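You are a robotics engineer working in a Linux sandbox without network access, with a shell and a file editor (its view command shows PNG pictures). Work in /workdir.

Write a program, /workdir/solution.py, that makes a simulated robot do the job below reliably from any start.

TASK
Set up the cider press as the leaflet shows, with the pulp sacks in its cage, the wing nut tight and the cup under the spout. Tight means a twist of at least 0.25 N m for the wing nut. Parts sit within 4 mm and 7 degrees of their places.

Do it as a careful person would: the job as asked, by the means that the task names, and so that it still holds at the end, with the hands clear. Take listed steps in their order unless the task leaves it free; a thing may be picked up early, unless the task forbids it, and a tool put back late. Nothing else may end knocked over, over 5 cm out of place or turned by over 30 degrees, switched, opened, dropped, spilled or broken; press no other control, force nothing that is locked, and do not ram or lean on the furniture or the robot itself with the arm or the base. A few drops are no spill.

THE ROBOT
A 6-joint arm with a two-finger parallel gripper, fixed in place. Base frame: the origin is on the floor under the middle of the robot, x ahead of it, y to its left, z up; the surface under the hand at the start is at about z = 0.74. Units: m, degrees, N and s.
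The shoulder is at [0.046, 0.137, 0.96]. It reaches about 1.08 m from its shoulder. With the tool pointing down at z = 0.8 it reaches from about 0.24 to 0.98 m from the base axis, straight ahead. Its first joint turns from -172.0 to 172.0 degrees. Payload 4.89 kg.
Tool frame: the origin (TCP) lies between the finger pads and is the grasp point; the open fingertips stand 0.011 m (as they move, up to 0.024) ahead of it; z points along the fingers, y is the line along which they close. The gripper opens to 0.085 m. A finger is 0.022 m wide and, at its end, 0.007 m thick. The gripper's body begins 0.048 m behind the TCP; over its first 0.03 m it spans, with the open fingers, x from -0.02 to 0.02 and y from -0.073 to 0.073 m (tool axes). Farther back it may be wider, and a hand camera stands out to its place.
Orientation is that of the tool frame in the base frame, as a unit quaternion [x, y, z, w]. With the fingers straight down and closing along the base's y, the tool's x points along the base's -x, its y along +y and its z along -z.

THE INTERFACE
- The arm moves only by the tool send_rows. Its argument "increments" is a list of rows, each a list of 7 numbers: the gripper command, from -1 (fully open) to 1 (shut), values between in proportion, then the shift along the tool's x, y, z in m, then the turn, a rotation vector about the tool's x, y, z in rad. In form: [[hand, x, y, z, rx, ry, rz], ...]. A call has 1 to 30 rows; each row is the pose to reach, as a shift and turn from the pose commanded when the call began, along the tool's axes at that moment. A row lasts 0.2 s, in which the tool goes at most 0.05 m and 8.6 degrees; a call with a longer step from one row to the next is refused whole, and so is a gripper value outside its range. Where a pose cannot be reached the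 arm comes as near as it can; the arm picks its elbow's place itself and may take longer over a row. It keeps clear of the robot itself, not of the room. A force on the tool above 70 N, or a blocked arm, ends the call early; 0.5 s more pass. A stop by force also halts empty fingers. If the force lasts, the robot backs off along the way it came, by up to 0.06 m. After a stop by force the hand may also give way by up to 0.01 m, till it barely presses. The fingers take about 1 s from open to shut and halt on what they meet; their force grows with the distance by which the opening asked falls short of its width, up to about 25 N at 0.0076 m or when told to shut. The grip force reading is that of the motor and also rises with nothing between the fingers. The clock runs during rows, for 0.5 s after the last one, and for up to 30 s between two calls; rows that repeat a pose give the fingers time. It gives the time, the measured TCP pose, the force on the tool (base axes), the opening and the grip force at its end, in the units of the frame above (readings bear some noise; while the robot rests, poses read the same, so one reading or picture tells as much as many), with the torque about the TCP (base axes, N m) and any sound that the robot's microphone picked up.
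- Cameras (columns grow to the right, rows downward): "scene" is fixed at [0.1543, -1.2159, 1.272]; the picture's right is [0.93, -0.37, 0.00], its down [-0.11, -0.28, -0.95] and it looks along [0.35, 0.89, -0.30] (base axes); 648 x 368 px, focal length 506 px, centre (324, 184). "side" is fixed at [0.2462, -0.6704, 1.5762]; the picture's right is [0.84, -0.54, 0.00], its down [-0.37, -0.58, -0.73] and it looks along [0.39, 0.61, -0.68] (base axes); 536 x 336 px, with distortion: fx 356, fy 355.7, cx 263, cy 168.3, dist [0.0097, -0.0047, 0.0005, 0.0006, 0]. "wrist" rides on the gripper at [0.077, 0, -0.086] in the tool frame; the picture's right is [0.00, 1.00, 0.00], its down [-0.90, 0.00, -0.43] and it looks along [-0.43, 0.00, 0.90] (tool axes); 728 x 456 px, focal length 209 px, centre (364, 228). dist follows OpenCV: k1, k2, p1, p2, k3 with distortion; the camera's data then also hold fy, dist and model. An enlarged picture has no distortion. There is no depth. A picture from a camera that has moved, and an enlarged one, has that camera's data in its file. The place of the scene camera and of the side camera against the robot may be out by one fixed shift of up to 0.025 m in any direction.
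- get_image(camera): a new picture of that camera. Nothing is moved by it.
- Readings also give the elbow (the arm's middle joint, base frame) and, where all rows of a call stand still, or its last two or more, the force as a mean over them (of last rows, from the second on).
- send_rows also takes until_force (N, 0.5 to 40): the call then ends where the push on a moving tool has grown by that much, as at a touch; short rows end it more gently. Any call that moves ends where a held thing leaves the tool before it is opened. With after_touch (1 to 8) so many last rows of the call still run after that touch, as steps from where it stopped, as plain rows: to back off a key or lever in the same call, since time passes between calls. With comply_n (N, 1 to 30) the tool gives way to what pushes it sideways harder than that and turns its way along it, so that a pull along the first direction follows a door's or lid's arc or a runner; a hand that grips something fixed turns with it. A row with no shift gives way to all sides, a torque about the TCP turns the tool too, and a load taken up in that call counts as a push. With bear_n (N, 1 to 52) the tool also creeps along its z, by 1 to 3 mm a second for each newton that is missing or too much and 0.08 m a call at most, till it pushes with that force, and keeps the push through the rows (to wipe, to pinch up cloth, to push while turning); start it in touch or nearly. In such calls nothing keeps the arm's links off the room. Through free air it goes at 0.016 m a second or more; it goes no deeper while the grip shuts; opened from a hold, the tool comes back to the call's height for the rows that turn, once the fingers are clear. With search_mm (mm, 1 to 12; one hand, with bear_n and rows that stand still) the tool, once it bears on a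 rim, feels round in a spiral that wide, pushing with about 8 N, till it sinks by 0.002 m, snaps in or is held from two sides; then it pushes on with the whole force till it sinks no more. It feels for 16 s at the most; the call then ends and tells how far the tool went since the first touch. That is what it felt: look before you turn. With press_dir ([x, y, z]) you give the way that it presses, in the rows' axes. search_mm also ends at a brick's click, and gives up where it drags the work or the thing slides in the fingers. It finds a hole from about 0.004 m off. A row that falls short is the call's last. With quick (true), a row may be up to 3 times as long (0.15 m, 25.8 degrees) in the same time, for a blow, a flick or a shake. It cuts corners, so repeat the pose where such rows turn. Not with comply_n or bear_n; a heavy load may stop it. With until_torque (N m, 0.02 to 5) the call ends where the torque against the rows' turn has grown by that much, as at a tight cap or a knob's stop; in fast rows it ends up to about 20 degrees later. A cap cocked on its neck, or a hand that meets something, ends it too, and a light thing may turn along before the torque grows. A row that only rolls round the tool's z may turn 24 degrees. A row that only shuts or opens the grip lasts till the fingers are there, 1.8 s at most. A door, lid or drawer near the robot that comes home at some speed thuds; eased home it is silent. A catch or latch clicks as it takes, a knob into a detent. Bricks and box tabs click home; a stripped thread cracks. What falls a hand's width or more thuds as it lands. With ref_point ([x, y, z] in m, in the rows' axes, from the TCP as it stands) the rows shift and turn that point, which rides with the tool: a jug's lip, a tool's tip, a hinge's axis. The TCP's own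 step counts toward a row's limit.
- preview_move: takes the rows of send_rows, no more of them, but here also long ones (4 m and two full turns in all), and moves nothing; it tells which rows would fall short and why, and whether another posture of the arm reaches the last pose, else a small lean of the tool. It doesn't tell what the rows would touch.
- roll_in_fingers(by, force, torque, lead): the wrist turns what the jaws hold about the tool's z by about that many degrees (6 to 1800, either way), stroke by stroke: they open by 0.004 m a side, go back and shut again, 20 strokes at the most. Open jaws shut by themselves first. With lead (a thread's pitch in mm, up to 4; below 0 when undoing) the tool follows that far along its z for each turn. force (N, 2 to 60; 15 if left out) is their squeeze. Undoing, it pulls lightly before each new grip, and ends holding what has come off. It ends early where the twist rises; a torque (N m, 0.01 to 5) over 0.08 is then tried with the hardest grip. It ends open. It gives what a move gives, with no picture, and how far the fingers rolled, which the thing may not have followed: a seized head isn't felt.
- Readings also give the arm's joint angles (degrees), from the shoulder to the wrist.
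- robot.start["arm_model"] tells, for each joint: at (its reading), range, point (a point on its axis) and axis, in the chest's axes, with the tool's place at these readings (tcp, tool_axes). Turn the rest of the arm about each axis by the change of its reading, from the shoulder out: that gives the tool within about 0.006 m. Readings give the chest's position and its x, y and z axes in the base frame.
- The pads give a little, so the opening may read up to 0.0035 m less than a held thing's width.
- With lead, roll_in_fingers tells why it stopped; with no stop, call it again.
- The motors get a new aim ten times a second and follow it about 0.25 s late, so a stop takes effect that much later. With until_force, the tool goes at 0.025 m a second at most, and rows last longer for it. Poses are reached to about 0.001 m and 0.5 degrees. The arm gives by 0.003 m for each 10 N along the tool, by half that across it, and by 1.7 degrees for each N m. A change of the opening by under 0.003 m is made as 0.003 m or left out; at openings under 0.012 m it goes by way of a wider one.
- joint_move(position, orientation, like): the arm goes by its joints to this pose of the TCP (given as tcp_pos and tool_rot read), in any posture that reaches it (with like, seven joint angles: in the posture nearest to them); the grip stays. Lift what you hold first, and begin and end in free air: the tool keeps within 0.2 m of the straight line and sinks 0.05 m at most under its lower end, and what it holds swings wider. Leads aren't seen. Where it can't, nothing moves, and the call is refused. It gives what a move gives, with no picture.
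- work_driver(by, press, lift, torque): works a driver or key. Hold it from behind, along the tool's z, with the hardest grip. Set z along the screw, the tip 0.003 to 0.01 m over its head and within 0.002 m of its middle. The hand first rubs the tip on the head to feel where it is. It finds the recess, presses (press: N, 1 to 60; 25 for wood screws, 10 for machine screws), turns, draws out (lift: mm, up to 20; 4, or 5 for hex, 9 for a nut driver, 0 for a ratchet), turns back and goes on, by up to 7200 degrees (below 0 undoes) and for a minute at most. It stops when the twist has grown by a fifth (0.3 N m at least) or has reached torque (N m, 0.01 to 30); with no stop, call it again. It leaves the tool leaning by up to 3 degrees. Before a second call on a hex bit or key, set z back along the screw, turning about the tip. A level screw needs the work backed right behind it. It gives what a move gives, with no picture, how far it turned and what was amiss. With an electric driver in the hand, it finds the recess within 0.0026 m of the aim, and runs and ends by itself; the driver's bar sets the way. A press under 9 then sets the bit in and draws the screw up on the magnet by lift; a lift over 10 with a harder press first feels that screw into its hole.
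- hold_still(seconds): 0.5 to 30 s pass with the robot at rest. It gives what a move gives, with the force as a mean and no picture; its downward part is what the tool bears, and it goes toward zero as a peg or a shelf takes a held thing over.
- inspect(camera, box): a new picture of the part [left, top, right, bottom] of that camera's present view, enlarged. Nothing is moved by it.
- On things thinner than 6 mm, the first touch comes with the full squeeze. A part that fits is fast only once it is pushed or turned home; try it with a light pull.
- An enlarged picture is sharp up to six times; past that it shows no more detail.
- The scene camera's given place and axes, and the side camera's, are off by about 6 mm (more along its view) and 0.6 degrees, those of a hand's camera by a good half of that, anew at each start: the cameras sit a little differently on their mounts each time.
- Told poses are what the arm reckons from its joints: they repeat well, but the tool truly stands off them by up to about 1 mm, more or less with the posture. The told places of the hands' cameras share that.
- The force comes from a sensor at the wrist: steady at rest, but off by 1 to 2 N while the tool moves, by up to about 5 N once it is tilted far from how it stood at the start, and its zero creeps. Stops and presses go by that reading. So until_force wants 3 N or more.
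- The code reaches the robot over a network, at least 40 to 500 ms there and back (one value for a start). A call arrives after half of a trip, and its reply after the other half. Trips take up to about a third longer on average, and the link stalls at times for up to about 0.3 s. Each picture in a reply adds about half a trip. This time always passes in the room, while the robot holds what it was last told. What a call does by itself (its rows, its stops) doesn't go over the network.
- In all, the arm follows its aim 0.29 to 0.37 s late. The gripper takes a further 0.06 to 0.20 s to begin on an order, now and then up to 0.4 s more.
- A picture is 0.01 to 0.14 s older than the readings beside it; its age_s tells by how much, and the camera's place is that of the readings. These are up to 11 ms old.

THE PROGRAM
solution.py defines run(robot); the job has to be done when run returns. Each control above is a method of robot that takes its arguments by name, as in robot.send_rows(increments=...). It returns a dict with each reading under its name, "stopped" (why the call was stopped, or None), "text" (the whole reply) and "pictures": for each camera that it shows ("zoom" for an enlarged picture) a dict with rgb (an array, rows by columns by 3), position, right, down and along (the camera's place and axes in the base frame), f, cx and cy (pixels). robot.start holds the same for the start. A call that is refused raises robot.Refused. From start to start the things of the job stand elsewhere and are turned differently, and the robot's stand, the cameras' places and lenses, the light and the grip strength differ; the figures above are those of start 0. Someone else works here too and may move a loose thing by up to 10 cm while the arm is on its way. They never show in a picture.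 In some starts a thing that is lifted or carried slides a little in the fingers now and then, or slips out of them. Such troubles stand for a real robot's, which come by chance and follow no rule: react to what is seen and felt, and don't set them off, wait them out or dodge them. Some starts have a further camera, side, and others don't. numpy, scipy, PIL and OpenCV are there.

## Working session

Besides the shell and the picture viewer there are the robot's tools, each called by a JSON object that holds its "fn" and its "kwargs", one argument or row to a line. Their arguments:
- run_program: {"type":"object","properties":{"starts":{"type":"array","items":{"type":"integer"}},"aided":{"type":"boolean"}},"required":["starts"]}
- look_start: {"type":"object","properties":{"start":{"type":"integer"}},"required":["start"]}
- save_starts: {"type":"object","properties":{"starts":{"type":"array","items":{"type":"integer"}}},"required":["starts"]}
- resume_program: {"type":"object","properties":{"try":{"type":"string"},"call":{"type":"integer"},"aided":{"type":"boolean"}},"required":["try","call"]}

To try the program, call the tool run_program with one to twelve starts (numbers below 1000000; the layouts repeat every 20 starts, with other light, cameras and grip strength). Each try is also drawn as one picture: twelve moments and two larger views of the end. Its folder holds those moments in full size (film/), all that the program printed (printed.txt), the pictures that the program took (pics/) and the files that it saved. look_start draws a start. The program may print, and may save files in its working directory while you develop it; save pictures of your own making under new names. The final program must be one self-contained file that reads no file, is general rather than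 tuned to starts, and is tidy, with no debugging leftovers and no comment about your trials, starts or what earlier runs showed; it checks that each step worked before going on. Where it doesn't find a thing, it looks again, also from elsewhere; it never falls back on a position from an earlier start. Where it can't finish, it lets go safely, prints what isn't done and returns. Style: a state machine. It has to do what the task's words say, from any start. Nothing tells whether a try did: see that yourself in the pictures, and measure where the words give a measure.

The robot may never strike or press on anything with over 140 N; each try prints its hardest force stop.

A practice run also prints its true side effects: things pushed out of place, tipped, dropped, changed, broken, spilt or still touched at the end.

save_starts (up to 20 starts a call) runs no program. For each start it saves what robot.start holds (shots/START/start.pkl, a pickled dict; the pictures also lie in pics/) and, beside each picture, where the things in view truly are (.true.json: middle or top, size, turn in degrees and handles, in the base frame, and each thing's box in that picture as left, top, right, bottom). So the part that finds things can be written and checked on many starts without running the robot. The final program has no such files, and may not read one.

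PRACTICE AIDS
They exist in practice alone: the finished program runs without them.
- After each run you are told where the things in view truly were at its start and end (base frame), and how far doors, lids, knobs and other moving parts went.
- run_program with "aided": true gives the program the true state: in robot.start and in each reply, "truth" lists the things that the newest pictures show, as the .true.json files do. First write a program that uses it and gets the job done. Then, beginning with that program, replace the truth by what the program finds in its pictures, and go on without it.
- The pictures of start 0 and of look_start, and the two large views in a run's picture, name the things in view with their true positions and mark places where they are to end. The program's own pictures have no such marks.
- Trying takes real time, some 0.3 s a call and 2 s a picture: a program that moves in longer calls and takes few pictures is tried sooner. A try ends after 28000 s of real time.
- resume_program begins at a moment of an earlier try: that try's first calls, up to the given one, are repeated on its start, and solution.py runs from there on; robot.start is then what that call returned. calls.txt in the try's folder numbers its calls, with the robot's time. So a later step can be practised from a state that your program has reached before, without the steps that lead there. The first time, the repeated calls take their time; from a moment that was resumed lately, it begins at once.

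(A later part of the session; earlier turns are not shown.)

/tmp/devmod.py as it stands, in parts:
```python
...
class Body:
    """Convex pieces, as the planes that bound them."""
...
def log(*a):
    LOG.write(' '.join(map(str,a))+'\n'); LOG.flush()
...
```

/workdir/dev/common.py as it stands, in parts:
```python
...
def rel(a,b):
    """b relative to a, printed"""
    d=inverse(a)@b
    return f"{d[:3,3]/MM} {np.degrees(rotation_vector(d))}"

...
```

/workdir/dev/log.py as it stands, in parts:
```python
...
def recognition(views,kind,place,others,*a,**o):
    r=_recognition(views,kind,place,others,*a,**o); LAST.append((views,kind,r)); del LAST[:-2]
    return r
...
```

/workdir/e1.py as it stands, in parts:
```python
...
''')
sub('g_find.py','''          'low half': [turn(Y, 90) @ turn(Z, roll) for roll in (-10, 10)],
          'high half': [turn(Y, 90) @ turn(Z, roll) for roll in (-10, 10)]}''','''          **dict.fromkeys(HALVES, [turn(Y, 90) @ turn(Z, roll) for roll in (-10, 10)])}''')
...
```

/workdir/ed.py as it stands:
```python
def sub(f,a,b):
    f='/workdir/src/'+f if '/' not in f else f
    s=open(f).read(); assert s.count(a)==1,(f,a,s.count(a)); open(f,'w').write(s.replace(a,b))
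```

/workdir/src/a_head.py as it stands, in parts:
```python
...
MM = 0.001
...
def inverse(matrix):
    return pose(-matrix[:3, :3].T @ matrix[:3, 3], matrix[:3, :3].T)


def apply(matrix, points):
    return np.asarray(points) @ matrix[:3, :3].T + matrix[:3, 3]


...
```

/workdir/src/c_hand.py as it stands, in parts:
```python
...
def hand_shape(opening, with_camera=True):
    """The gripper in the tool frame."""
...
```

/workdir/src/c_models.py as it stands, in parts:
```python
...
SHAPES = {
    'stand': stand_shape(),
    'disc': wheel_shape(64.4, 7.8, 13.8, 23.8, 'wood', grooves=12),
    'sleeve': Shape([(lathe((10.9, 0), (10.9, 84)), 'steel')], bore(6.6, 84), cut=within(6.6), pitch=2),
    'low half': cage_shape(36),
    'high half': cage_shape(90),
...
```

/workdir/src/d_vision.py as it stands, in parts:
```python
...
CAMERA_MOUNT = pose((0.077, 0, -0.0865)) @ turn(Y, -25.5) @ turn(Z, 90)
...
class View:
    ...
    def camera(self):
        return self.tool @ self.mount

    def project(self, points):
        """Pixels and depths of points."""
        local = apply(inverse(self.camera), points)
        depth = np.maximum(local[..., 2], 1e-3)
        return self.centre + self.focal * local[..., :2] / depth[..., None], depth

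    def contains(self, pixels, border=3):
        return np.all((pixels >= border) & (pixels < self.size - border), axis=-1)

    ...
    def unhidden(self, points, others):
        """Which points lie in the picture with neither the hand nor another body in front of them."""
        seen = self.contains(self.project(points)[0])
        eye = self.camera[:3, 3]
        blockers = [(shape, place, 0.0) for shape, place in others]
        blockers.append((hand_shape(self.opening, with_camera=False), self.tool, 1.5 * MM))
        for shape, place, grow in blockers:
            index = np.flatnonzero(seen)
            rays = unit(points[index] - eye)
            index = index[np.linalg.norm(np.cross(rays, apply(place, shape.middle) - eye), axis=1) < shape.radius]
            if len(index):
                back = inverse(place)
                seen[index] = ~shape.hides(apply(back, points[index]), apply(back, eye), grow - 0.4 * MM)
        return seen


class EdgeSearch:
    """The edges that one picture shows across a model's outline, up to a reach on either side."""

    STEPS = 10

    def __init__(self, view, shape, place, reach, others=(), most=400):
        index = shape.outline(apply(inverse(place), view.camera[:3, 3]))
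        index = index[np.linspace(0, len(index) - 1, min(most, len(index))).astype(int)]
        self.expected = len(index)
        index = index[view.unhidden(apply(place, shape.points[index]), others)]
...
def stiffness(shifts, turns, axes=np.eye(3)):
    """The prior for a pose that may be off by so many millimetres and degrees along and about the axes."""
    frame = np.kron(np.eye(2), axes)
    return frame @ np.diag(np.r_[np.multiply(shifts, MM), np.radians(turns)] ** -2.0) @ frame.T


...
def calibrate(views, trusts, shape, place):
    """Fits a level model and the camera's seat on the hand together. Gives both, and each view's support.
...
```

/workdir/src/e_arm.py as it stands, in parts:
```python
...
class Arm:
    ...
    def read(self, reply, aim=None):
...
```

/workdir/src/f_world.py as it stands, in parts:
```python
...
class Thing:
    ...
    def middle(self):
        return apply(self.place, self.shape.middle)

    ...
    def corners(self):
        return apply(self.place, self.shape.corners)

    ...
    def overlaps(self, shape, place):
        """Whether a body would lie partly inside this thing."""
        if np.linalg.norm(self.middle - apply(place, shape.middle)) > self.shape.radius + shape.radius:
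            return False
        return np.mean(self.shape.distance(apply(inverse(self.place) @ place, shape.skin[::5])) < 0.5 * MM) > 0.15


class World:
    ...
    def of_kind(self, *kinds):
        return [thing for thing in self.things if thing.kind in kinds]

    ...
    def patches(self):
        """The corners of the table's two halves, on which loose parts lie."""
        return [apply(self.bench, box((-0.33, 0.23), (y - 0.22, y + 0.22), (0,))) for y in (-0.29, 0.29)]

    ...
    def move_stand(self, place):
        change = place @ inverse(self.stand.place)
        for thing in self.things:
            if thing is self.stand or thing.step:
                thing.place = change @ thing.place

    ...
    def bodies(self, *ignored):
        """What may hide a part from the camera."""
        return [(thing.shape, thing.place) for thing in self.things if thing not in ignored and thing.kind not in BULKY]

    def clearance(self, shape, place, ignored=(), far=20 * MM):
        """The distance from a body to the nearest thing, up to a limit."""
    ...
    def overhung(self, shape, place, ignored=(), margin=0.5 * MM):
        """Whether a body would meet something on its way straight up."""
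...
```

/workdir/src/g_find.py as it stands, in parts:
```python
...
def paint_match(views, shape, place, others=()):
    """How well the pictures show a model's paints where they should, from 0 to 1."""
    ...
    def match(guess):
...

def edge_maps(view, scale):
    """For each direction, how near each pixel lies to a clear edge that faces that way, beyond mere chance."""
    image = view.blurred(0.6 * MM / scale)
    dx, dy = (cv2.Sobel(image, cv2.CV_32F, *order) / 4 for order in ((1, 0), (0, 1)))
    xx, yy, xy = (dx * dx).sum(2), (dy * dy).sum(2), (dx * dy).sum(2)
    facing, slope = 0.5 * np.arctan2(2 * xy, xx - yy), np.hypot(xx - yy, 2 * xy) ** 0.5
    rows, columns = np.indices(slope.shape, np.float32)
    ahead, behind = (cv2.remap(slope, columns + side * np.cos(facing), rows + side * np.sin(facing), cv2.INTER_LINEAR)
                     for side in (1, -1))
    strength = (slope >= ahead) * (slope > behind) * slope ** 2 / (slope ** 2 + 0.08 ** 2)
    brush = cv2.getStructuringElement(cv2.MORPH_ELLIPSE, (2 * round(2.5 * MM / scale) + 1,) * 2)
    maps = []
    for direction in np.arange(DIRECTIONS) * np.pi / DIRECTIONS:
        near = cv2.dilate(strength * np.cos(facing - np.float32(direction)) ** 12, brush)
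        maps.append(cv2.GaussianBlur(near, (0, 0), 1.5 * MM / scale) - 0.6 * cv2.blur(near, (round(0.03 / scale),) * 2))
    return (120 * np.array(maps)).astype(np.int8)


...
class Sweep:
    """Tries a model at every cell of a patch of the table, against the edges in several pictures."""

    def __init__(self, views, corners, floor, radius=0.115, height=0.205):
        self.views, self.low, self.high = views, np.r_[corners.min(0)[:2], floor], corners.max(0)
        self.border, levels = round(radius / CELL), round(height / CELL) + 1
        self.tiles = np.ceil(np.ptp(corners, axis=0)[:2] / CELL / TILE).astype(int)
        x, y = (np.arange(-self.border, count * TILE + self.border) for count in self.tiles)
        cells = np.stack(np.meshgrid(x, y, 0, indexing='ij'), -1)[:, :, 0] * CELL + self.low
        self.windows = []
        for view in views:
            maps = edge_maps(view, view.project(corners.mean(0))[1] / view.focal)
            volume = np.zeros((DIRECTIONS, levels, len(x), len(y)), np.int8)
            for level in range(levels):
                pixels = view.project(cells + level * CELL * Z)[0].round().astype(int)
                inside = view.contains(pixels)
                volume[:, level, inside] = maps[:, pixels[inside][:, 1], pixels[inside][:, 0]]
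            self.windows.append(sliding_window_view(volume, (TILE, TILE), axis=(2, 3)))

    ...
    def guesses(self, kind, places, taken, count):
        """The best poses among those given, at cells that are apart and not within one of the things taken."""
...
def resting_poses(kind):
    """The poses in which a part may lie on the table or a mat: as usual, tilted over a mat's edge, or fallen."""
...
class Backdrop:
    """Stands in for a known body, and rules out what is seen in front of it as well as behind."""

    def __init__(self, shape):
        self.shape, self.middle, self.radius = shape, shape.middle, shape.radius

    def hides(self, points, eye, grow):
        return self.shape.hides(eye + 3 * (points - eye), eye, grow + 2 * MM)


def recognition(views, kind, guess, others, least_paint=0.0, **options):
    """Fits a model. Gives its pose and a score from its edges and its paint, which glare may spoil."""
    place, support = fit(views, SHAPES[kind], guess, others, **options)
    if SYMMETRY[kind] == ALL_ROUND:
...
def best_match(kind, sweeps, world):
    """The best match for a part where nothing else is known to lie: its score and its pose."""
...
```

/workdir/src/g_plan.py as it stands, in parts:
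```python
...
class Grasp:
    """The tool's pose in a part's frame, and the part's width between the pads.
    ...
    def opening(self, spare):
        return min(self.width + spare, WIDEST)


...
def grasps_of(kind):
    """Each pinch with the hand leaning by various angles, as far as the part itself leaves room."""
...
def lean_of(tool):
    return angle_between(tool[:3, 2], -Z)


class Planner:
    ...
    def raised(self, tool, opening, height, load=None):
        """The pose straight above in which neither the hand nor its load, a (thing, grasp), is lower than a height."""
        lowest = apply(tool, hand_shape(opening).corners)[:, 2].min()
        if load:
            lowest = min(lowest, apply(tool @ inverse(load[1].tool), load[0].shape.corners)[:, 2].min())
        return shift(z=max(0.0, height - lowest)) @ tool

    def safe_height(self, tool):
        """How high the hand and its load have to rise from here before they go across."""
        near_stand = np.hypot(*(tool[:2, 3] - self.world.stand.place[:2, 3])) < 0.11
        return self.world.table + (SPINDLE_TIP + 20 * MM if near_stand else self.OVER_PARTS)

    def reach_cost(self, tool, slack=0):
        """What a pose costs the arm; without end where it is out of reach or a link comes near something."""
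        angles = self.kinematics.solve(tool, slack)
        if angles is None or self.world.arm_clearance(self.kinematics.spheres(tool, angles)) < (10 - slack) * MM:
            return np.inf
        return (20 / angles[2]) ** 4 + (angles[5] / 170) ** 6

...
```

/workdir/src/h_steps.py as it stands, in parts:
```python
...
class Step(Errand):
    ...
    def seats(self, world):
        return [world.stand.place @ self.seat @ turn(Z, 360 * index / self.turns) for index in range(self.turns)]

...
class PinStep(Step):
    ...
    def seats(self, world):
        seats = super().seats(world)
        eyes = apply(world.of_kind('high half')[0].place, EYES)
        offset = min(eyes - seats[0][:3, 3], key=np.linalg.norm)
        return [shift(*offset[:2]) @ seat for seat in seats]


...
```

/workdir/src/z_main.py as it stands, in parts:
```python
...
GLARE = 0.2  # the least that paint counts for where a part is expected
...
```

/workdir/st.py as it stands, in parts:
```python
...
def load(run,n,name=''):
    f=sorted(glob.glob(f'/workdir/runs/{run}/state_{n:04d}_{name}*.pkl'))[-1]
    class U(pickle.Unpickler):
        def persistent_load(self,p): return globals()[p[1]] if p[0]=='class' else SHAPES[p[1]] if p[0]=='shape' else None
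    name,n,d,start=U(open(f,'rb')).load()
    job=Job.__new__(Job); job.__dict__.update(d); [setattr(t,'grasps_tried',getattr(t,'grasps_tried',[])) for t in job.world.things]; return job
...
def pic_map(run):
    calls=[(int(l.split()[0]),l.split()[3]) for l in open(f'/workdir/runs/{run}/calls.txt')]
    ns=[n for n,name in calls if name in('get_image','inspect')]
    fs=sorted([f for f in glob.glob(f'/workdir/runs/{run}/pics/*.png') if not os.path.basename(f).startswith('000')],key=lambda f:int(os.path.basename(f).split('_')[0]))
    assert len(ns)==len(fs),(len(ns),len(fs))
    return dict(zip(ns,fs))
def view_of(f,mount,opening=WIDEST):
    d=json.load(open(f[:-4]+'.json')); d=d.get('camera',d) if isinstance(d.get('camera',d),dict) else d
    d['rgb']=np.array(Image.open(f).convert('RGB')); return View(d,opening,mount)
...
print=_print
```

View /workdir/v/a.png

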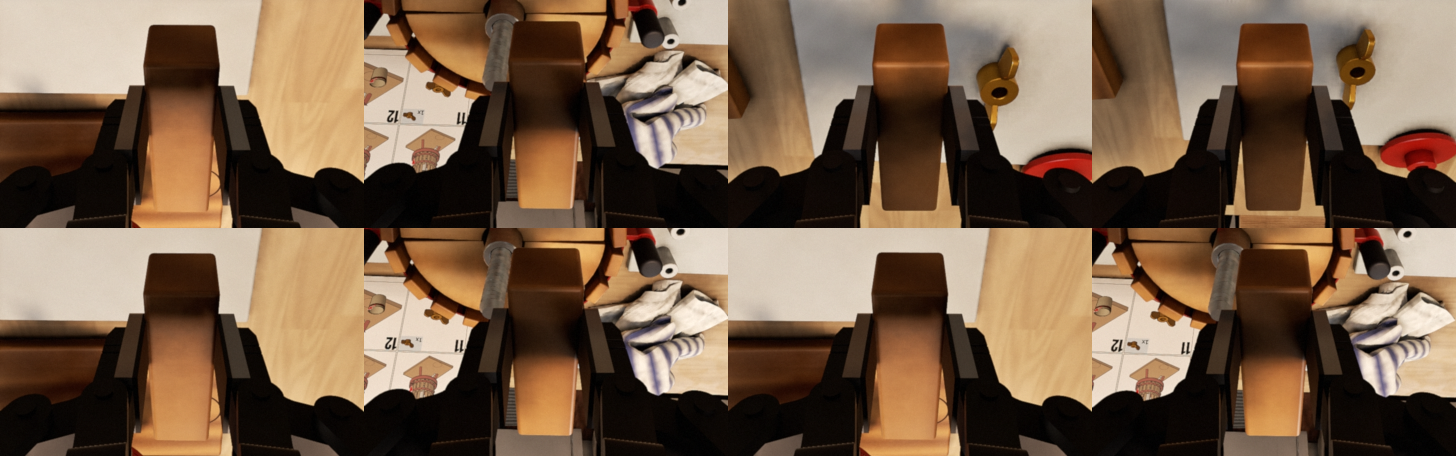

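```bash
cd /workdir; export OMP_NUM_THREADS=1; cat > t113.py <<'E'
exec(open('st.py').read())
run='039_start113'; m=pic_map(run); ks=sorted(m)
job=load('036_start93',594,'carry'); w=job.world; P=job.planner
stand,mount=pickle.load(open('/tmp/c113.pkl','rb')); w.move_stand(stand)
# refit seated things from the pictures
vs=[view_of(m[k],mount) for k in (812,815)]
for t in w.things:
    if t.step and t.kind in ('plank','high half','low half'):
        p,s=recognition(vs,t.kind,t.place,w.bodies(t)); print(t.kind,round(s,2),rel(t.step.seats(w)[0],t.place),rel(t.step.seats(w)[0],p))
print('planned',job.grasp.tool[:3,3]/MM, lean_of(job.grasp.tool), job.grasp.tool[:3,:3].round(2))
def why(g):
    out=[]
    for goal in job.step.seats(w):
        tool=goal@g.tool
        rooms={}
        for t in w.things:
            if t is job.part: continue
            r=min(w.clearance(hand_shape(g.opening(gap)),tool,[x for x in w.things if x is not t]) for gap in (0,.006))
            if r<4*MM: rooms[t.kind+str(t.step and t.step.name[:3])]=round(r/MM,1)
        out.append((round(lean_of(tool)),round(P.reach_cost(tool),2),rooms,w.overhung(hand_shape(g.opening(.006)),tool,[job.part]),round(P.reach_cost(P.raised(tool,g.width,P.safe_height(tool),(job.part,g))),2)))
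    return out
for k in (796,801,895,897,968,973,1011,1016,1054,1059):
    v=view_of(m[k],mount,0.024); axes=v.tool[:3,:3]
    best=max((recognition([v],'block',v.tool@inverse(g.tool),(),GLARE,reaches=(3,2,1),prior=stiffness((1.5,.5,1.5),(2,3,3),axes))+(g,) for g in grasps_of('block') if lean_of(g.tool)<35 and g.tool[0,3]>0),key=lambda r:r[1])
    g=Grasp(inverse(best[0])@v.tool,best[2].width)
    print(k,round(best[1],2),best[2].tool[:3,3]/MM,round(lean_of(best[2].tool)),rel(best[2].tool,g.tool)); print('   ',why(g)); print('   plan',why(best[2]))
E
timeout 500 python3 t113.py
```

```text
high half 0.25 [-0.   0.4 -0.2] [-0.1 -0.2 -0.8] [-2.7 -0.   0.8] [-0.4 -0.1  0.2]
low half 0.27 [-0.2 -0.1 -0.1] [0.1 0.1 1.1] [ 1.1 -0.9  0.7] [-0.1  0.1  0.8]
plank 0.4 [ 1.1  0.4 -0.1] [ 0.1  0.1 -0.1] [ 1.3 -0.9  1.1] [-0.1 -0.1  0.8]
plank 0.47 [-0.6  0.5 -0.3] [-0.2 -0.1 -0.5] [-2.3  2.   1.6] [-0.8  0.9  0.7]
planned [22.8 -0.3 43.3] 9.385724548185673 [[ 1.  -0.  -0.2]
 [-0.  -1.  -0. ]
 [-0.2  0.  -1. ]]
796 0.5 [23.1 -0.  42.9] 10 [1.5 0.5 1.9] [ 0.8 -0.7  0.3]
    [(11, inf, {'standNone': np.float64(2.8), 'plankfar': np.float64(-0.6), 'sleevespi': np.float64(3.0)}, True, inf), (11, np.float64(0.0), {'standNone': np.float64(3.5), 'planknea': np.float64(0.4), 'sleevespi': np.float64(3.8)}, False, np.float64(0.0))]
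   plan [(10, inf, {'standNone': np.float64(2.9), 'plankfar': np.float64(1.6)}, False, inf), (10, np.float64(0.0), {'standNone': np.float64(2.5), 'planknea': np.float64(2.1)}, False, np.float64(0.0))]
801 0.44 [23.1 -0.  42.9] 10 [1.5 0.3 2.1] [ 0.3 -1.   0.3]
    [(11, inf, {'standNone': np.float64(2.7), 'plankfar': np.float64(-0.8), 'sleevespi': np.float64(3.0)}, True, inf), (11, np.float64(0.0), {'standNone': np.float64(3.4), 'planknea': np.float64(0.0), 'sleevespi': np.float64(3.5)}, True, np.float64(0.0))]
   plan [(10, inf, {'standNone': np.float64(2.9), 'plankfar': np.float64(1.6)}, False, inf), (10, np.float64(0.0), {'standNone': np.float64(2.5), 'planknea': np.float64(2.1)}, False, np.float64(0.0))]
895 0.36 [23.1 -0.  42.9] 10 [1.2 0.1 1.8] [-0.3 -1.2  0.2]
    [(11, inf, {'standNone': np.float64(3.0), 'plankfar': np.float64(-0.3), 'sleevespi': np.float64(3.5)}, True, inf), (11, np.float64(0.0), {'standNone': np.float64(2.9), 'planknea': np.float64(0.2), 'sleevespi': np.float64(3.6)}, True, np.float64(0.0))]
   plan [(10, inf, {'standNone': np.float64(2.9), 'plankfar': np.float64(1.6)}, False, inf), (10, np.float64(0.0), {'standNone': np.float64(2.5), 'planknea': np.float64(2.1)}, False, np.float64(0.0))]
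897 0.35 [23.1 -0.  42.9] 10 [1.2 0.1 1.8] [-0.3 -1.2  0.2]
    [(11, inf, {'standNone': np.float64(3.0), 'plankfar': np.float64(-0.3), 'sleevespi': np.float64(3.5)}, True, inf), (11, np.float64(0.0), {'standNone': np.float64(2.9), 'planknea': np.float64(0.2), 'sleevespi': np.float64(3.6)}, True, np.float64(0.0))]
   plan [(10, inf, {'standNone': np.float64(2.9), 'plankfar': np.float64(1.6)}, False, inf), (10, np.float64(0.0), {'standNone': np.float64(2.5), 'planknea': np.float64(2.1)}, False, np.float64(0.0))]
968 0.51 [23.1 -0.  42.9] 10 [1.6 0.5 2.1] [ 0.9 -0.8  0.3]
    [(11, inf, {'standNone': np.float64(2.9), 'plankfar': np.float64(-0.8), 'sleevespi': np.float64(2.8)}, True, inf), (11, np.float64(0.0), {'standNone': np.float64(3.6), 'planknea': np.float64(0.2), 'sleevespi': np.float64(3.7)}, False, np.float64(0.0))]
   plan [(10, inf, {'standNone': np.float64(2.9), 'plankfar': np.float64(1.6)}, False, inf), (10, np.float64(0.0), {'standNone': np.float64(2.5), 'planknea': np.float64(2.1)}, False, np.float64(0.0))]
973 0.43 [23.1 -0.  42.9] 10 [1.6 0.4 2.3] [ 0.7 -0.9  0.2]
    [(11, inf, {'standNone': np.float64(2.8), 'plankfar': np.float64(-0.8), 'sleevespi': np.float64(2.6)}, True, inf), (11, np.float64(0.0), {'standNone': np.float64(3.5), 'planknea': np.float64(-0.0), 'sleevespi': np.float64(3.4)}, True, np.float64(0.0))]
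   plan [(10, inf, {'standNone': np.float64(2.9), 'plankfar': np.float64(1.6)}, False, inf), (10, np.float64(0.0), {'standNone': np.float64(2.5), 'planknea': np.float64(2.1)}, False, np.float64(0.0))]
1011 0.5 [23.1 -0.  42.9] 10 [1.5 0.4 1.9] [ 0.7 -0.9  0.2]
    [(11, inf, {'standNone': np.float64(2.7), 'plankfar': np.float64(-0.7), 'sleevespi': np.float64(3.0)}, True, inf), (11, np.float64(0.0), {'standNone': np.float64(3.3), 'planknea': np.float64(0.2), 'sleevespi': np.float64(3.8)}, False, np.float64(0.0))]
   plan [(10, inf, {'standNone': np.float64(2.9), 'plankfar': np.float64(1.6)}, False, inf), (10, np.float64(0.0), {'standNone': np.float64(2.5), 'planknea': np.float64(2.1)}, False, np.float64(0.0))]
1016 0.46 [23.1 -0.  42.9] 10 [1.4 0.3 2.1] [ 0.5 -1.   0.2]
    [(11, inf, {'standNone': np.float64(2.7), 'plankfar': np.float64(-0.7), 'sleevespi': np.float64(2.9)}, True, inf), (11, np.float64(0.0), {'standNone': np.float64(3.2), 'planknea': np.float64(0.0), 'sleevespi': np.float64(3.6)}, True, np.float64(0.0))]
   plan [(10, inf, {'standNone': np.float64(2.9), 'plankfar': np.float64(1.6)}, False, inf), (10, np.float64(0.0), {'standNone': np.float64(2.5), 'planknea': np.float64(2.1)}, False, np.float64(0.0))]
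1054 0.35 [28.9 -0.  43.7] 30 [1.5 0.2 1.3] [-0.4 -0.7 -0.2]
    [(31, inf, {'standNone': np.float64(3.0), 'plankfar': np.float64(2.4)}, False, inf), (31, np.float64(0.0), {'standNone': np.float64(3.1), 'planknea': np.float64(1.0)}, False, np.float64(0.0))]
   plan [(30, inf, {'standNone': np.float64(2.4), 'plankfar': np.float64(3.6)}, False, inf), (30, np.float64(0.0), {'standNone': np.float64(3.1), 'planknea': np.float64(2.0)}, False, np.float64(0.0))]
1059 0.35 [28.9 -0.  43.7] 30 [2.2 0.2 0.7] [-0.  -3.4  0. ]
    [(33, inf, {'standNone': np.float64(3.2), 'plankfar': np.float64(2.7)}, False, inf), (33, np.float64(0.0), {'standNone': np.float64(3.9), 'planknea': np.float64(1.2)}, False, np.float64(0.0))]
   plan [(30, inf, {'standNone': np.float64(2.4), 'plankfar': np.float64(3.6)}, False, inf), (30, np.float64(0.0), {'standNone': np.float64(3.1), 'planknea': np.float64(2.0)}, False, np.float64(0.0))]
```

```bash
cd /workdir; export OMP_NUM_THREADS=1; grep -n '^==' runs/035_start83/log.txt | sed -n '30,52p'; cat > t103.py <<'E'
exec(open('st.py').read())
run='039_start103'; m=pic_map(run); ks=sorted(m); print(ks)
job=load('035_start83',178,'locate'); w=job.world
views=[view_of(m[k],CAMERA_MOUNT) for k in ks[1:8]]
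stand,mount,sup=calibrate(views,[.05]*3+[.4]*4,SHAPES['stand'],job.world.stand.place); print(np.round(sup,2), rel(job.world.stand.place,stand))
pickle.dump((stand,mount),open('/tmp/c103.pkl','wb'))
for t in w.things: print(t.kind,t.middle.round(3)*1000,t.step and t.step.name)
E
timeout 500 python3 t103.py
```

```text
143:== check low-eyed cage half #148 t275
146:== next_step low-eyed cage half #148 t275
147:== locate high-eyed cage half #148 t275
151:== plan high-eyed cage half #154 t283
152:== take high-eyed cage half #154 t283
162:== carry high-eyed cage half #162 t301
169:== set_down high-eyed cage half #169 t313
175:== slide high-eyed cage half #173 t327
180:== release high-eyed cage half #176 t330
183:== locate high-eyed cage half #178 t334
188:== check high-eyed cage half #185 t344
193:== next_step high-eyed cage half #185 t344
194:== locate left cage pin #185 t344
198:== plan left cage pin #191 t350
199:== take left cage pin #191 t350
209:== carry left cage pin #199 t366
214:== set_down left cage pin #204 t374
220:== release left cage pin #208 t387
223:== locate left cage pin #210 t390
228:== check left cage pin #217 t399
235:== next_step left cage pin #217 t399
236:== locate right cage pin #217 t399
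240:== plan right cage pin #223 t405
[3, 6, 9, 12, 16, 19, 22, 25, 28, 31, 34, 37, 40, 43, 46, 49, 53, 58, 63, 64, 74, 78, 82, 85, 88, 93, 97, 98, 108, 111, 114, 117, 120, 125, 130, 131, 143, 146, 149, 152, 155, 160, 166, 167, 180, 183, 186, 189, 192, 197, 203, 206, 209, 212, 216, 220, 223, 226, 229, 232, 237, 241, 242, 252, 255, 258, 261, 264, 267, 270, 273, 276, 279, 282, 285, 288, 291, 294, 297, 300, 303, 306, 309, 312, 315, 318, 321, 324, 327, 330, 333, 336, 339, 342, 345, 348, 351, 354, 357, 360, 363, 366, 369, 372, 375, 378, 381, 384, 387, 390, 393, 396, 399, 402, 405, 408, 411, 414, 417, 420, 423, 426, 429, 432, 435, 438, 441, 444, 447, 450, 453, 456, 459, 462]
[0.7 0.7 0.8 0.7 0.7 0.7 0.7] [-1.3 -0.4 -0.1] [ 0.1  0.  -0.7]
stand [600. 145. 864.] None
table [633. 145. 716.] None
mats [622. 146. 746.] None
leaflet [ 935. -109.  890.] None
cloth [904. 311. 785.] None
disc [634. 145. 842.] drain disc
plate [ 731. -229.  764.] None
high half [600. 145. 880.] None
low half [666. 146. 880.] low-eyed cage half
plank [ 553. -270.  767.] None
plank [564. -62. 766.] None
sack [478. 321. 788.] None
sack [469. 554. 787.] None
nut [ 640. -274.  768.] None
cup [577. 310. 775.] None
block [484. -63. 765.] None
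block [ 424. -135.  753.] None
pin [701. 310. 800.] None
holder [702. 311. 771.] None
pin [752. 310. 800.] None
holder [753. 312. 771.] None
sleeve [633. 146. 897.] spindle sleeve
peg [644. 311. 766.] None
```

```bash
cd /workdir; export OMP_NUM_THREADS=1; cat > t103.py <<'E'
exec(open('st.py').read())
import time
run='039_start103'; m=pic_map(run); ks=sorted(m)
job=load('035_start83',217,'locate'); w=job.world
stand,mount=pickle.load(open('/tmp/c103.pkl','rb')); w.move_stand(stand)
w.things=[t for t in w.things if not(t.kind=='pin' and t.step is None)]
truth=np.array([.681,.256,.761])
for first in (279,297,315):
  for kk in ([first,first+3,first+6],[first+9,first+12,first+15]):
    vs=[view_of(m[k],mount) for k in kk]
    if np.mean([v.camera[1,3] for v in vs])<0.14: continue
    sw=Sweep(vs,w.patches()[1],w.table)
    ignored=w.of_kind('table','mats','cloth'); taken=[t for t in w.things if t not in ignored]
    gs=sw.guesses('pin',resting_poses('pin')[2],taken,12)
    print(kk,[round(np.linalg.norm(apply(g,SHAPES['pin'].middle)-truth)/MM) for g in gs])
    for g in gs:
        if np.linalg.norm(apply(g,SHAPES['pin'].middle)-truth)<0.03:
            for nm,others in (('back',[(Backdrop(b),p) for b,p in w.bodies(*ignored)]),('plain',w.bodies(*ignored))):
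                p,s=recognition(vs,'pin',g,others,most=150,in_sight=.6); print('   ',nm,round(s,2),apply(p,SHAPES['pin'].middle)/MM,p[:3,2].round(2),[t.kind for t in taken if t.overlaps(SHAPES['pin'],p)], paint_match(vs,SHAPES['pin'],p,others).round(2))
    print('  best',best_match('pin',[sw],w)[0])
E
timeout 500 python3 t103.py
```

```text
[279, 282, 285] [59, 79, 72, 38, 24, 152, 22, 181, 208, 157, 151, 181]
    back 0.03 [688.  272.2 747.3] [ 1.  -0.1  0.1] [] 0.16
    plain 0.03 [688.  272.2 747.3] [ 1.  -0.1  0.1] [] 0.16
    back 0.04 [678.7 272.4 746.8] [ 1.  -0.1  0.1] [] 0.2
    plain 0.04 [678.7 272.4 746.8] [ 1.  -0.1  0.1] [] 0.2
  best 0.05395356321328756
[288, 291, 294] [60, 27, 79, 37, 62, 48, 70, 116, 190, 183, 202, 219]
    back 0.03 [692.  264.5 758.5] [ 0.8  0.6 -0.1] [] 0.08
    plain 0.03 [692.7 265.5 751.7] [ 0.8  0.6 -0.1] [] 0.08
  best 0.060075590770870005
[297, 300, 303] [59, 63, 79, 124, 28, 146, 190, 147, 191, 176, 208, 101]
    back 0.02 [702.5 270.7 751.8] [ 0.7  0.7 -0.1] [] 0.05
    plain 0.06 [698.6 268.4 754.1] [ 0.8  0.6 -0.2] [] 0.05
  best 0.06376035724969047
[306, 309, 312] [59, 79, 122, 134, 156, 178, 184, 143, 160, 165, 148, 165]
  best 0.08623577386328679
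[315, 318, 321] [59, 63, 79, 37, 191, 172, 147, 81, 220, 208, 208, 163]
  best 0.06893903578028794
[324, 327, 330] [59, 79, 38, 138, 35, 120, 164, 146, 180, 193, 139, 97]
  best 0.0547035975065009
```

```bash
cd /workdir; export OMP_NUM_THREADS=1; cat > t103b.py <<'E'
exec(open('st.py').read())
run='039_start103'; m=pic_map(run); ks=sorted(m)
job=load('035_start83',217,'locate'); w=job.world
stand,mount=pickle.load(open('/tmp/c103.pkl','rb')); w.move_stand(stand)
truth=np.array([.681,.256,.761]); ims=[]
for k in (206,209,212,279,282,285,288,291,294,306,309,312):
    v=view_of(m[k],mount); p=v.project(truth)[0].round().astype(int)
    im=np.pad(v.rgb[:,:,::-1],((100,100),(100,100),(0,0)))[p[1]+100-50:p[1]+100+50,p[0]+100-60:p[0]+100+60]
    ims.append(cv2.resize(im,(360,300),interpolation=cv2.INTER_CUBIC))
cv2.imwrite('v/a.png',np.vstack([np.hstack(ims[i:i+4]) for i in (0,4,8)]))
E
timeout 500 python3 t103b.py
```

```text
Traceback (most recent call last):
  File "/workdir/t103b.py", line 9, in <module>
    ims.append(cv2.resize(im,(360,300),interpolation=cv2.INTER_CUBIC))
               ~~~~~~~~~~^^^^^^^^^^^^^^^^^^^^^^^^^^^^^^^^^^^^^^^^^^^^
cv2.error: OpenCV(4.12.0) /io/opencv/modules/imgproc/src/resize.cpp:4208: error: (-215:Assertion failed) !ssize.empty() in function 'resize'
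```

View /workdir/v/a.png

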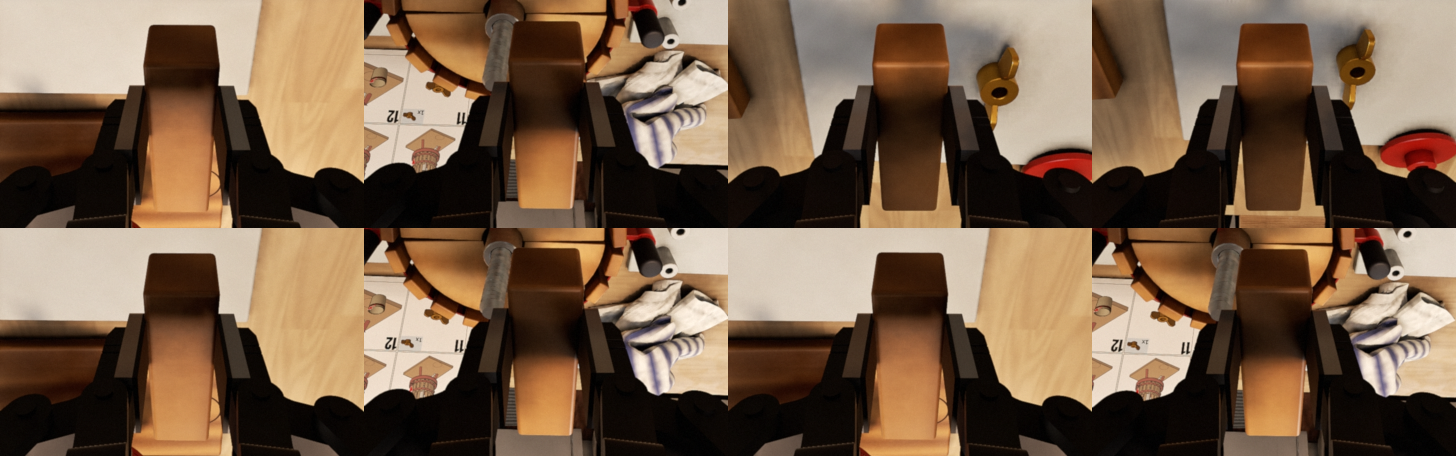

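```bash
cd /workdir; export OMP_NUM_THREADS=1; cat > t103b.py <<'E'
exec(open('st.py').read())
run='039_start103'; m=pic_map(run); ks=sorted(m)
job=load('035_start83',217,'locate'); w=job.world
stand,mount=pickle.load(open('/tmp/c103.pkl','rb')); w.move_stand(stand)
truth=np.array([.681,.256,.761]); ims=[]; used=[]
for k in [k for k in ks if k>=203]:
    v=view_of(m[k],mount); p=v.project(truth)[0].round().astype(int)
    if not v.contains(p,30) or len(ims)>=12: continue
    h=int(0.09*v.focal/v.project(truth)[1])
    im=np.pad(v.rgb[:,:,::-1],((500,500),(500,500),(0,0)))[p[1]+500-h:p[1]+500+h,p[0]+500-h:p[0]+500+h]
    ims.append(cv2.resize(im,(330,330),interpolation=cv2.INTER_CUBIC)); used.append((k,h))
print(used)
cv2.imwrite('v/a.png',np.vstack([np.hstack(ims[i:i+4]) for i in (0,4,8)]))
E
timeout 500 python3 t103b.py
```

```text
[(203, 103), (206, 127), (212, 409), (216, 106), (220, 89), (223, 97), (229, 379), (232, 376), (252, 122), (255, 100), (264, 100), (267, 86)]
```

View /workdir/v/a.png

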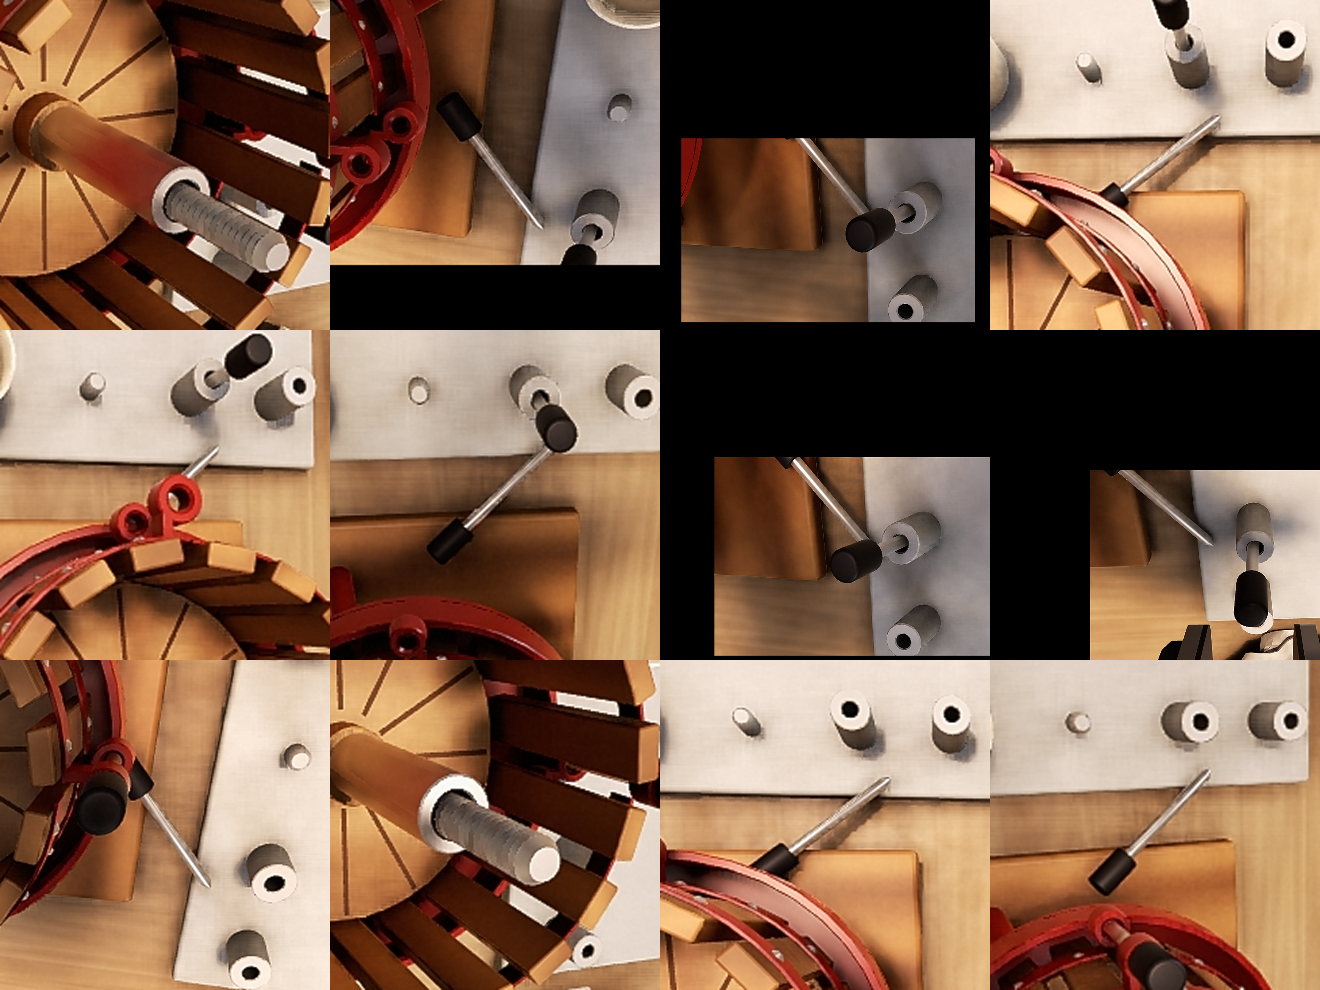

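```bash
cd /workdir; python3 - <<'E'
import glob,re
import numpy as np
for f in sorted(glob.glob('runs/0*/log.txt')):
    L=open(f).read().split('\n'); state=None; grip=None
    for i,l in enumerate(L):
        if l.startswith('=='): state=l
        m=re.match(r'  #(\d+) t(\d+) .*? p\[([^]]*)\].*gap([\d.]+) g(\d+)',l)
        if m:
            p=np.array(m[3].split(),float)
            if 'send1 ' in l and int(m[5])>8 and 'take' in state: grip=p; tg=int(m[2])
            if 'left the tool' in l and grip is not None: print(f[5:16],state[3:32].ljust(30),(p-grip).round(), int(m[2])-tg, l[l.find('gap'):][:12])
E
```

```text
012_start7/ next_step spindle sleeve #83   [-143. -196.  118.] 357 gap28.4 g1 s
012_start7/ next_step spindle sleeve #83   [-143. -192.  112.] 488 gap10.0 g1 s
012_start7/ next_step spindle sleeve #83   [-143. -192.  112.] 510 gap24.8 g2 s
012_start7/ next_step spindle sleeve #83   [-143. -192.  112.] 522 gap25.2 g1 sTraceback (most recent call last):
  File "<stdin>", line 10, in <module>
TypeError: argument of type 'NoneType' is not iterable
```

```bash
cd /workdir; python3 - <<'E'
import glob,re
import numpy as np
for f in sorted(glob.glob('runs/0[23]*/log.txt')):
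    L=open(f).read().split('\n'); state=''; grip=None; last=None
    for i,l in enumerate(L):
        if l.startswith('=='): state=l
        m=re.match(r'  #(\d+) t(\d+) .*? p\[([^]]*)\].*gap([-\d.]+) g(\d+)',l)
        if m:
            p=np.array(m[3].split(),float); last=(p,int(m[2]),l)
            if 'send1 ' in l and int(m[5])>8 and 'take' in state: grip=p; tg=int(m[2])
        if 'slipped' in l and grip is not None: print(f[5:16],state[3:32].ljust(30),(last[0]-grip).round(), last[1]-tg, last[2][last[2].find('gap'):][:12])
E
grep -h -c slipped runs/039*/printed.txt; grep -h slipped runs/039*/printed.txt
```

```text
020_start43 set_down near pulp sack #101   [ 136. -356.  126.] 273 gap25.2 g1 s
020_start43 set_down near pulp sack #101   [ 136. -351.  128.] 396 gap23.9 g1 s
020_start43 set_down near pulp sack #101   [ 136. -361.  127.] 807 gap30.4 g1 s
020_start43 set_down near pulp sack #101   [ 136. -361.  127.] 851 gap24.8 g1 s
022_start43 take thrust plate #571 t1019   [ 0. -0. 33.] 2 gap0.0 g18 s
022_start43 take wing nut #627 t1115       [-0.  1. 87.] 4 gap0.0 g18 s
022_start45 take drain disc #49 t107       [ -0.  -0. 123.] 6 gap0.0 g14 s
022_start45 carry far pulp sack #518 t972  [-52. -39. 144.] 10 gap26.8 g2 s
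023_start45 take far pulp sack #542 t1008  [ 0.  0. 27.] 2 gap42.1 g1 s
029_start62 take thrust plate #400 t640    [-0. -0. 43.] 1 gap0.0 g7 st
029_start62 take cup #492 t785             [ -1.  -0. 109.] 2 gap26.8 g1 s
031_start68 take spindle sleeve #203 t335  [-0. -0. 64.] 1 gap0.0 g17 s
032_start71 take spindle sleeve #106 t201  [-1. -0. 72.] 2 gap0.0 g30 s
032_start71 take far plank #1022 t1719     [-0.  0. 92.] 5 gap0.0 g28 s
035_start94 carry low-eyed cage half #125  [  5. -76. 149.] 9 gap0.0 g21 s
035_start94 take near plank #517 t1093     [ 1.  0. 25.] 2 gap0.0 g23 s
036_start81 take drain disc #74 t150       [ 0. -0. 63.] 3 gap0.0 g21 s
036_start81 take drain disc #96 t188       [ 0. -1. 92.] 4 gap0.0 g19 s
036_start81 take low-eyed cage half #186   [  0.   0. 124.] 6 gap0.0 g19 s
036_start85 take left cage pin #236 t423   [-0. -0. 40.] 2 gap0.0 g20 s
036_start87 take near plank #387 t699      [-0.  0. 64.] 3 gap0.0 g27 s
036_start87 take left block #459 t805      [-0. -0. 93.] 4 gap0.0 g26 s
036_start87 take right block #515 t899     [ 0. -0. 38.] 2 gap0.0 g29 s
037_start98 take left block #607 t1096     [-0.  0. 33.] 2 gap0.0 g22 s
037_start99 take far pulp sack #371 t686   [ 0.  1. 47.] 3 gap13.1 g2 s
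037_start99 take thrust plate #697 t1309   [ 0.  0. 43.] 2 gap0.0 g20 s
038_start91 take drain disc #49 t100       [ 0.  0. 39.] 2 gap0.0 g19 s
038_start91 carry drain disc #80 t154      [-35.  97. 211.] 8 gap0.0 g30 s
038_start98 take near pulp sack #348 t658  [ 0.  0. 30.] 2 gap12.8 g1 s
038_start98 take near plank #493 t926      [ 0. -0. 44.] 2 gap0.0 g22 s
038_start98 take near plank #517 t971      [  0.  -0. 106.] 5 gap0.0 g22 s
0
1
0
0
1
3
left cage pin: the part has slipped out of the fingers
right block: the part has slipped out of the fingers
near pulp sack: the part has slipped out of the fingers
left block: the part has slipped out of the fingers
left block: the part has slipped out of the fingers
```

```bash
cd /workdir; cat dev/exp3.py; ls dev; cat ed.py; cat sm.sh; cat ev.py | head -30
```

```text
import random
class Exp(Dev):
    """natural flow; some parts are dropped till they fall over"""
    left=None
    faked=False
    def carry(self):
        if self.step.name=='far plank' and not self.faked:
            self.faked=True; s=self.world.stand.place; new=shift(.05,.01)@s@turn(Z,6)
            self.goal=new@inverse(s)@self.goal; self.world.move_stand(new); log('>> FAKE stand move')
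        return super().carry()
    def rise(self):
        if self.left is None:
            random.seed(int(self.world.stand.place[0,3]*1e5))
            self.left={'spindle sleeve':3,random.choice(['low-eyed cage half','high-eyed cage half']):3,'left cage pin':2,'wing nut':3,'cup':3}
        part=self.part; name=self.step.name
        if self.load and tilt_of(part.place)>45: self.left[name]=0
        if not self.load or not self.left.get(name) or self.errand is not self.step or gap_between(self.arm.aim,self.taken_at)[0]>.01: return super().rise()
        self.left[name]-=1; self.step.troubles=0
        arm=self.arm; h=random.uniform(.09,.14)
        self.feel(straight(arm.aim,shift(z=h)@arm.aim,.02))
        self.load=None; part.place=self.origin
        arm.set_opening(min(arm.opening+.008,WIDEST)); arm.wait(1.5)
        raise Trouble(f'DROP {h/MM:.0f}')
def run(robot):
    job,state=load_state(Exp,Proxy(robot)) if RESUME else (Exp(Proxy(robot)),None)
    try: job.run(state)
    except Exception:
        log(traceback.format_exc()); print(traceback.format_exc()[-300:])
aided.py
common.py
exp1.py
exp2.py
exp3.py
log.py
nut.py
sackdrag.py
sackdrop.py
settle.py
stop1.py
survey.py
def sub(f,a,b):
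    f='/workdir/src/'+f if '/' not in f else f
    s=open(f).read(); assert s.count(a)==1,(f,a,s.count(a)); open(f,'w').write(s.replace(a,b))
for d in "$@"; do echo "--- $d"; python3 - $d <<'P'
import sys,re
last={};n={}
for l in open(f'runs/{sys.argv[1]}/log.txt'):
    g=re.match(r'>> (.*): miss (\S+) TRUE \[(.*)\] yaw (\S+) tilt (\S+)',l)
    if g:
        x=[float(v) for v in g[3].split()]; last[g[1]]=(float(g[2]),x,float(g[4]),float(g[5])); n[g[1]]=n.get(g[1],0)+1
print(' | '.join(f"{k.replace('-eyed cage half','').replace('pulp ','').replace('cage ','')} x{n[k]} {m:.1f} {x[0]:.1f},{x[1]:.1f} {y:.0f}" for k,(m,x,y,t) in last.items() if max(abs(x[0]),abs(x[1]))>2.2 or abs(y)>3 or t>2 or m>.6))
print('nudges',sum(l.startswith('== nudge') for l in open(f'runs/{sys.argv[1]}/log.txt')),'takes',sum(l.startswith('== take') for l in open(f'runs/{sys.argv[1]}/log.txt')))
P
done
"""Reads 'name: end truth text' lines and prints the worst distances from the seats (mm) and turns (deg)."""
import re,sys,numpy as np
SEAT={'disc':[(0,0,842,None)],'sleeve':[(0,0,896,None)],'plate':[(0,0,959,None)],'nut':[(0,0,986,None)],'cup':[(-129.4,0,781,None)],
'low':[(34,0,880,0)],'high':[(-34,0,880,180)],'pin':[(0,86.8,898,None),(0,-86.8,898,None)],'sack':[(38.2,0,873,0),(-38.2,0,873,180)],
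'plank':[(32.2,0,923,0),(-32.2,0,923,180)],'block':[(0,26.4,935,0),(0,-26.4,935,0)]}
ORDER='stand disc sleeve low high pin sack plank block pin sack plank block plate cup nut'.split()
for line in sys.stdin:
    if not line.strip(): continue
    name,rest=line.split(':',1); v=np.array([[float(x) for x in p.split()] for p in rest.split(';')]); assert len(v)==16
    a=np.radians(v[0,3]+90); R=np.array([[np.cos(a),-np.sin(a)],[np.sin(a),np.cos(a)]]); o=v[0,:2]+R@(32,0); out=[]
    for k,p in zip(ORDER[1:],v[1:]):
        q=np.r_[R.T@(p[:2]-o),p[2]]; s=min(SEAT[k],key=lambda s:np.linalg.norm(q-s[:3]))
        per=180 if k=='block' else 360
        out.append((np.linalg.norm(q-s[:3]),0 if s[3] is None else abs((p[3]-v[0,3]-s[3]+per/2)%per-per/2),k))
    print(name,'worst',*[f'{k} {d:.1f}mm' for d,_,k in sorted(out)[::-1][:3]],'| turn',*[f'{k} {t:.0f}' for _,t,k in sorted(out,key=lambda x:-x[1])[:1]])
```

```bash
cd /workdir; cp -r src src_bak_039; export OMP_NUM_THREADS=1; python3 - <<'E'
from ed import sub
sub('d_vision.py','''        return seen


class EdgeSearch''','''        return seen

    def open_ground(self, height, others):
        """Which pixels show a level plane with neither the hand nor another body in front of it."""
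        pixels = np.stack(np.meshgrid(*(np.arange(1, count, 3) for count in self.size)), -1)
        rays = np.dstack([(pixels - self.centre) / self.focal, np.ones(pixels.shape[:2])]) @ self.camera[:3, :3].T
        points = self.camera[:3, 3] + rays * (height - self.camera[2, 3]) / np.minimum(rays[..., 2:], -0.1)
        seen = self.unhidden(points.reshape(-1, 3), others).reshape(pixels.shape[:2])
        return cv2.resize(seen.astype(np.uint8), self.size, interpolation=cv2.INTER_NEAREST)


class EdgeSearch''')
sub('g_find.py','''def edge_maps(view, scale):
    """For each direction, how near each pixel lies to a clear edge that faces that way, beyond mere chance."""''','''def edge_maps(view, scale, mask):
    """For each direction, how near each pixel lies to a clear edge that faces that way, beyond mere chance."""''')
sub('g_find.py','strength = (slope >= ahead)','strength = mask * (slope >= ahead)')
sub('g_find.py','''against the edges in several pictures."""

    def __init__(self, views, corners, floor, radius''','''against the edges that no known body explains."""

    def __init__(self, views, corners, floor, others=(), radius''')
sub('g_find.py','''edge_maps(view, view.project(corners.mean(0))[1] / view.focal)''','''edge_maps(view, view.project(corners.mean(0))[1] / view.focal, view.open_ground(floor, others))''')
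sub('g_find.py','''    """Stands in for a known body, and rules out what is seen in front of it as well as behind."""

    def __init__(self, shape):
        self.shape, self.middle, self.radius = shape, shape.middle, shape.radius

    def hides(self, points, eye, grow):
        return self.shape.hides(eye + 3 * (points - eye), eye, grow + 2 * MM)
''','''    """Stands in for a known body, and rules out what is seen in front of it as well as behind.

    The stand's board is left out, since parts may lie on it.
    """

    def __init__(self, shape):
        self.middle, self.radius = shape.middle, shape.radius
        self.body = Body(np.split(shape.planes, shape.starts[1:])[1:]) if shape is SHAPES['stand'] else shape

    def hides(self, points, eye, grow):
        return self.body.hides(eye + 3 * (points - eye), eye, grow + 2 * MM)
''')
E
cat > t103.py <<'E'
exec(open('st.py').read())
import time
run='039_start103'; m=pic_map(run); ks=sorted(m)
job=load('035_start83',217,'locate'); w=job.world
stand,mount=pickle.load(open('/tmp/c103.pkl','rb')); w.move_stand(stand)
w.things=[t for t in w.things if not(t.kind=='pin' and t.step is None)]
truth=np.array([.681,.256,.761])
for kk in ([264,267,270],[279,282,285],[288,291,294],[297,300,303],[306,309,312],[315,318,321],[324,327,330],[206,223,267],[216,220,223]):
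    vs=[view_of(m[k],mount) for k in kk]
    ignored=w.of_kind('table','mats','cloth'); taken=[t for t in w.things if t not in ignored]
    others=[(Backdrop(b),p) for b,p in w.bodies(*ignored)]
    t0=time.time(); sw=Sweep(vs,w.patches()[1],w.table,others); t0=time.time()-t0
    gs=sw.guesses('pin',resting_poses('pin')[2],taken,40)
    d=[round(np.linalg.norm(apply(g,SHAPES['pin'].middle)-truth)/MM) for g in gs]
    pm=[paint_match(vs,SHAPES['pin'],g,others) for g in gs]
    print(kk,round(t0,1),d[:6],'rank',int(np.argmin(d)),min(d),'paint',round(pm[np.argmin(d)],2),np.sort(pm)[::-1][:4].round(2))
    g=gs[np.argmin(d)]
    p,s=recognition(vs,'pin',g,others,most=150,in_sight=.6); print('   ',round(s,2),apply(p,SHAPES['pin'].middle)/MM,p[:3,2].round(2),[t.kind for t in taken if t.overlaps(SHAPES['pin'],p)], paint_match(vs,SHAPES['pin'],p,others).round(2))
E
timeout 500 python3 t103.py
```

```text
[264, 267, 270] 1.9 [62, 76, 153, 72, 23, 23] rank 4 23 paint 0.24 [0.3 0.3 0.2 0.2]
    0.03 [679.6 273.1 752.5] [ 1. -0. -0.] [] 0.22
[279, 282, 285] 2.1 [59, 79, 38, 24, 75, 22] rank 5 22 paint 0.18 [0.8 0.4 0.3 0.3]
    0.04 [678.7 272.4 746.8] [ 1.  -0.1  0.1] [] 0.2
[288, 291, 294] 2.5 [57, 29, 79, 48, 190, 183] rank 1 29 paint 0.07 [0.5 0.4 0.4 0.3]
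    0.05 [699.5 270.8 757.4] [ 0.8  0.6 -0.1] [] 0.06
[297, 300, 303] 2.1 [59, 79, 63, 119, 28, 146] rank 4 28 paint 0.05 [0.3 0.3 0.2 0.2]
    0.06 [698.9 266.6 751.1] [ 0.8  0.6 -0.3] [] 0.05
[306, 309, 312] 2.0 [59, 79, 117, 142, 156, 178] rank 29 57 paint 0.05 [0.3 0.3 0.3 0.2]
    0.02 [733.5 251.9 743.9] [0.1 1.  0. ] [] 0.05
[315, 318, 321] 1.9 [23, 62, 49, 58, 79, 37] rank 0 23 paint 0.08 [0.5 0.3 0.3 0.2]
    0.05 [699.2 266.7 747.3] [ 0.8  0.5 -0.4] [] 0.07
[324, 327, 330] 2.6 [59, 19, 79, 38, 35, 153] rank 1 19 paint 0.02 [0.3 0.3 0.3 0.3]
    0.02 [699.3 269.7 756.7] [ 0.7  0.7 -0. ] [] 0.02
[206, 223, 267] 2.4 [42, 55, 58, 22, 62, 145] rank 3 22 paint 0.19 [0.4 0.4 0.3 0.3]
    0.02 [675.3 272.9 754.7] [ 1.  0. -0.] [] 0.18
[216, 220, 223] 2.2 [79, 59, 42, 55, 155, 211] rank 16 24 paint 0.17 [0.4 0.4 0.3 0.3]
    0.05 [690.2 273.  749.6] [ 1. -0. -0.] [] 0.17
```

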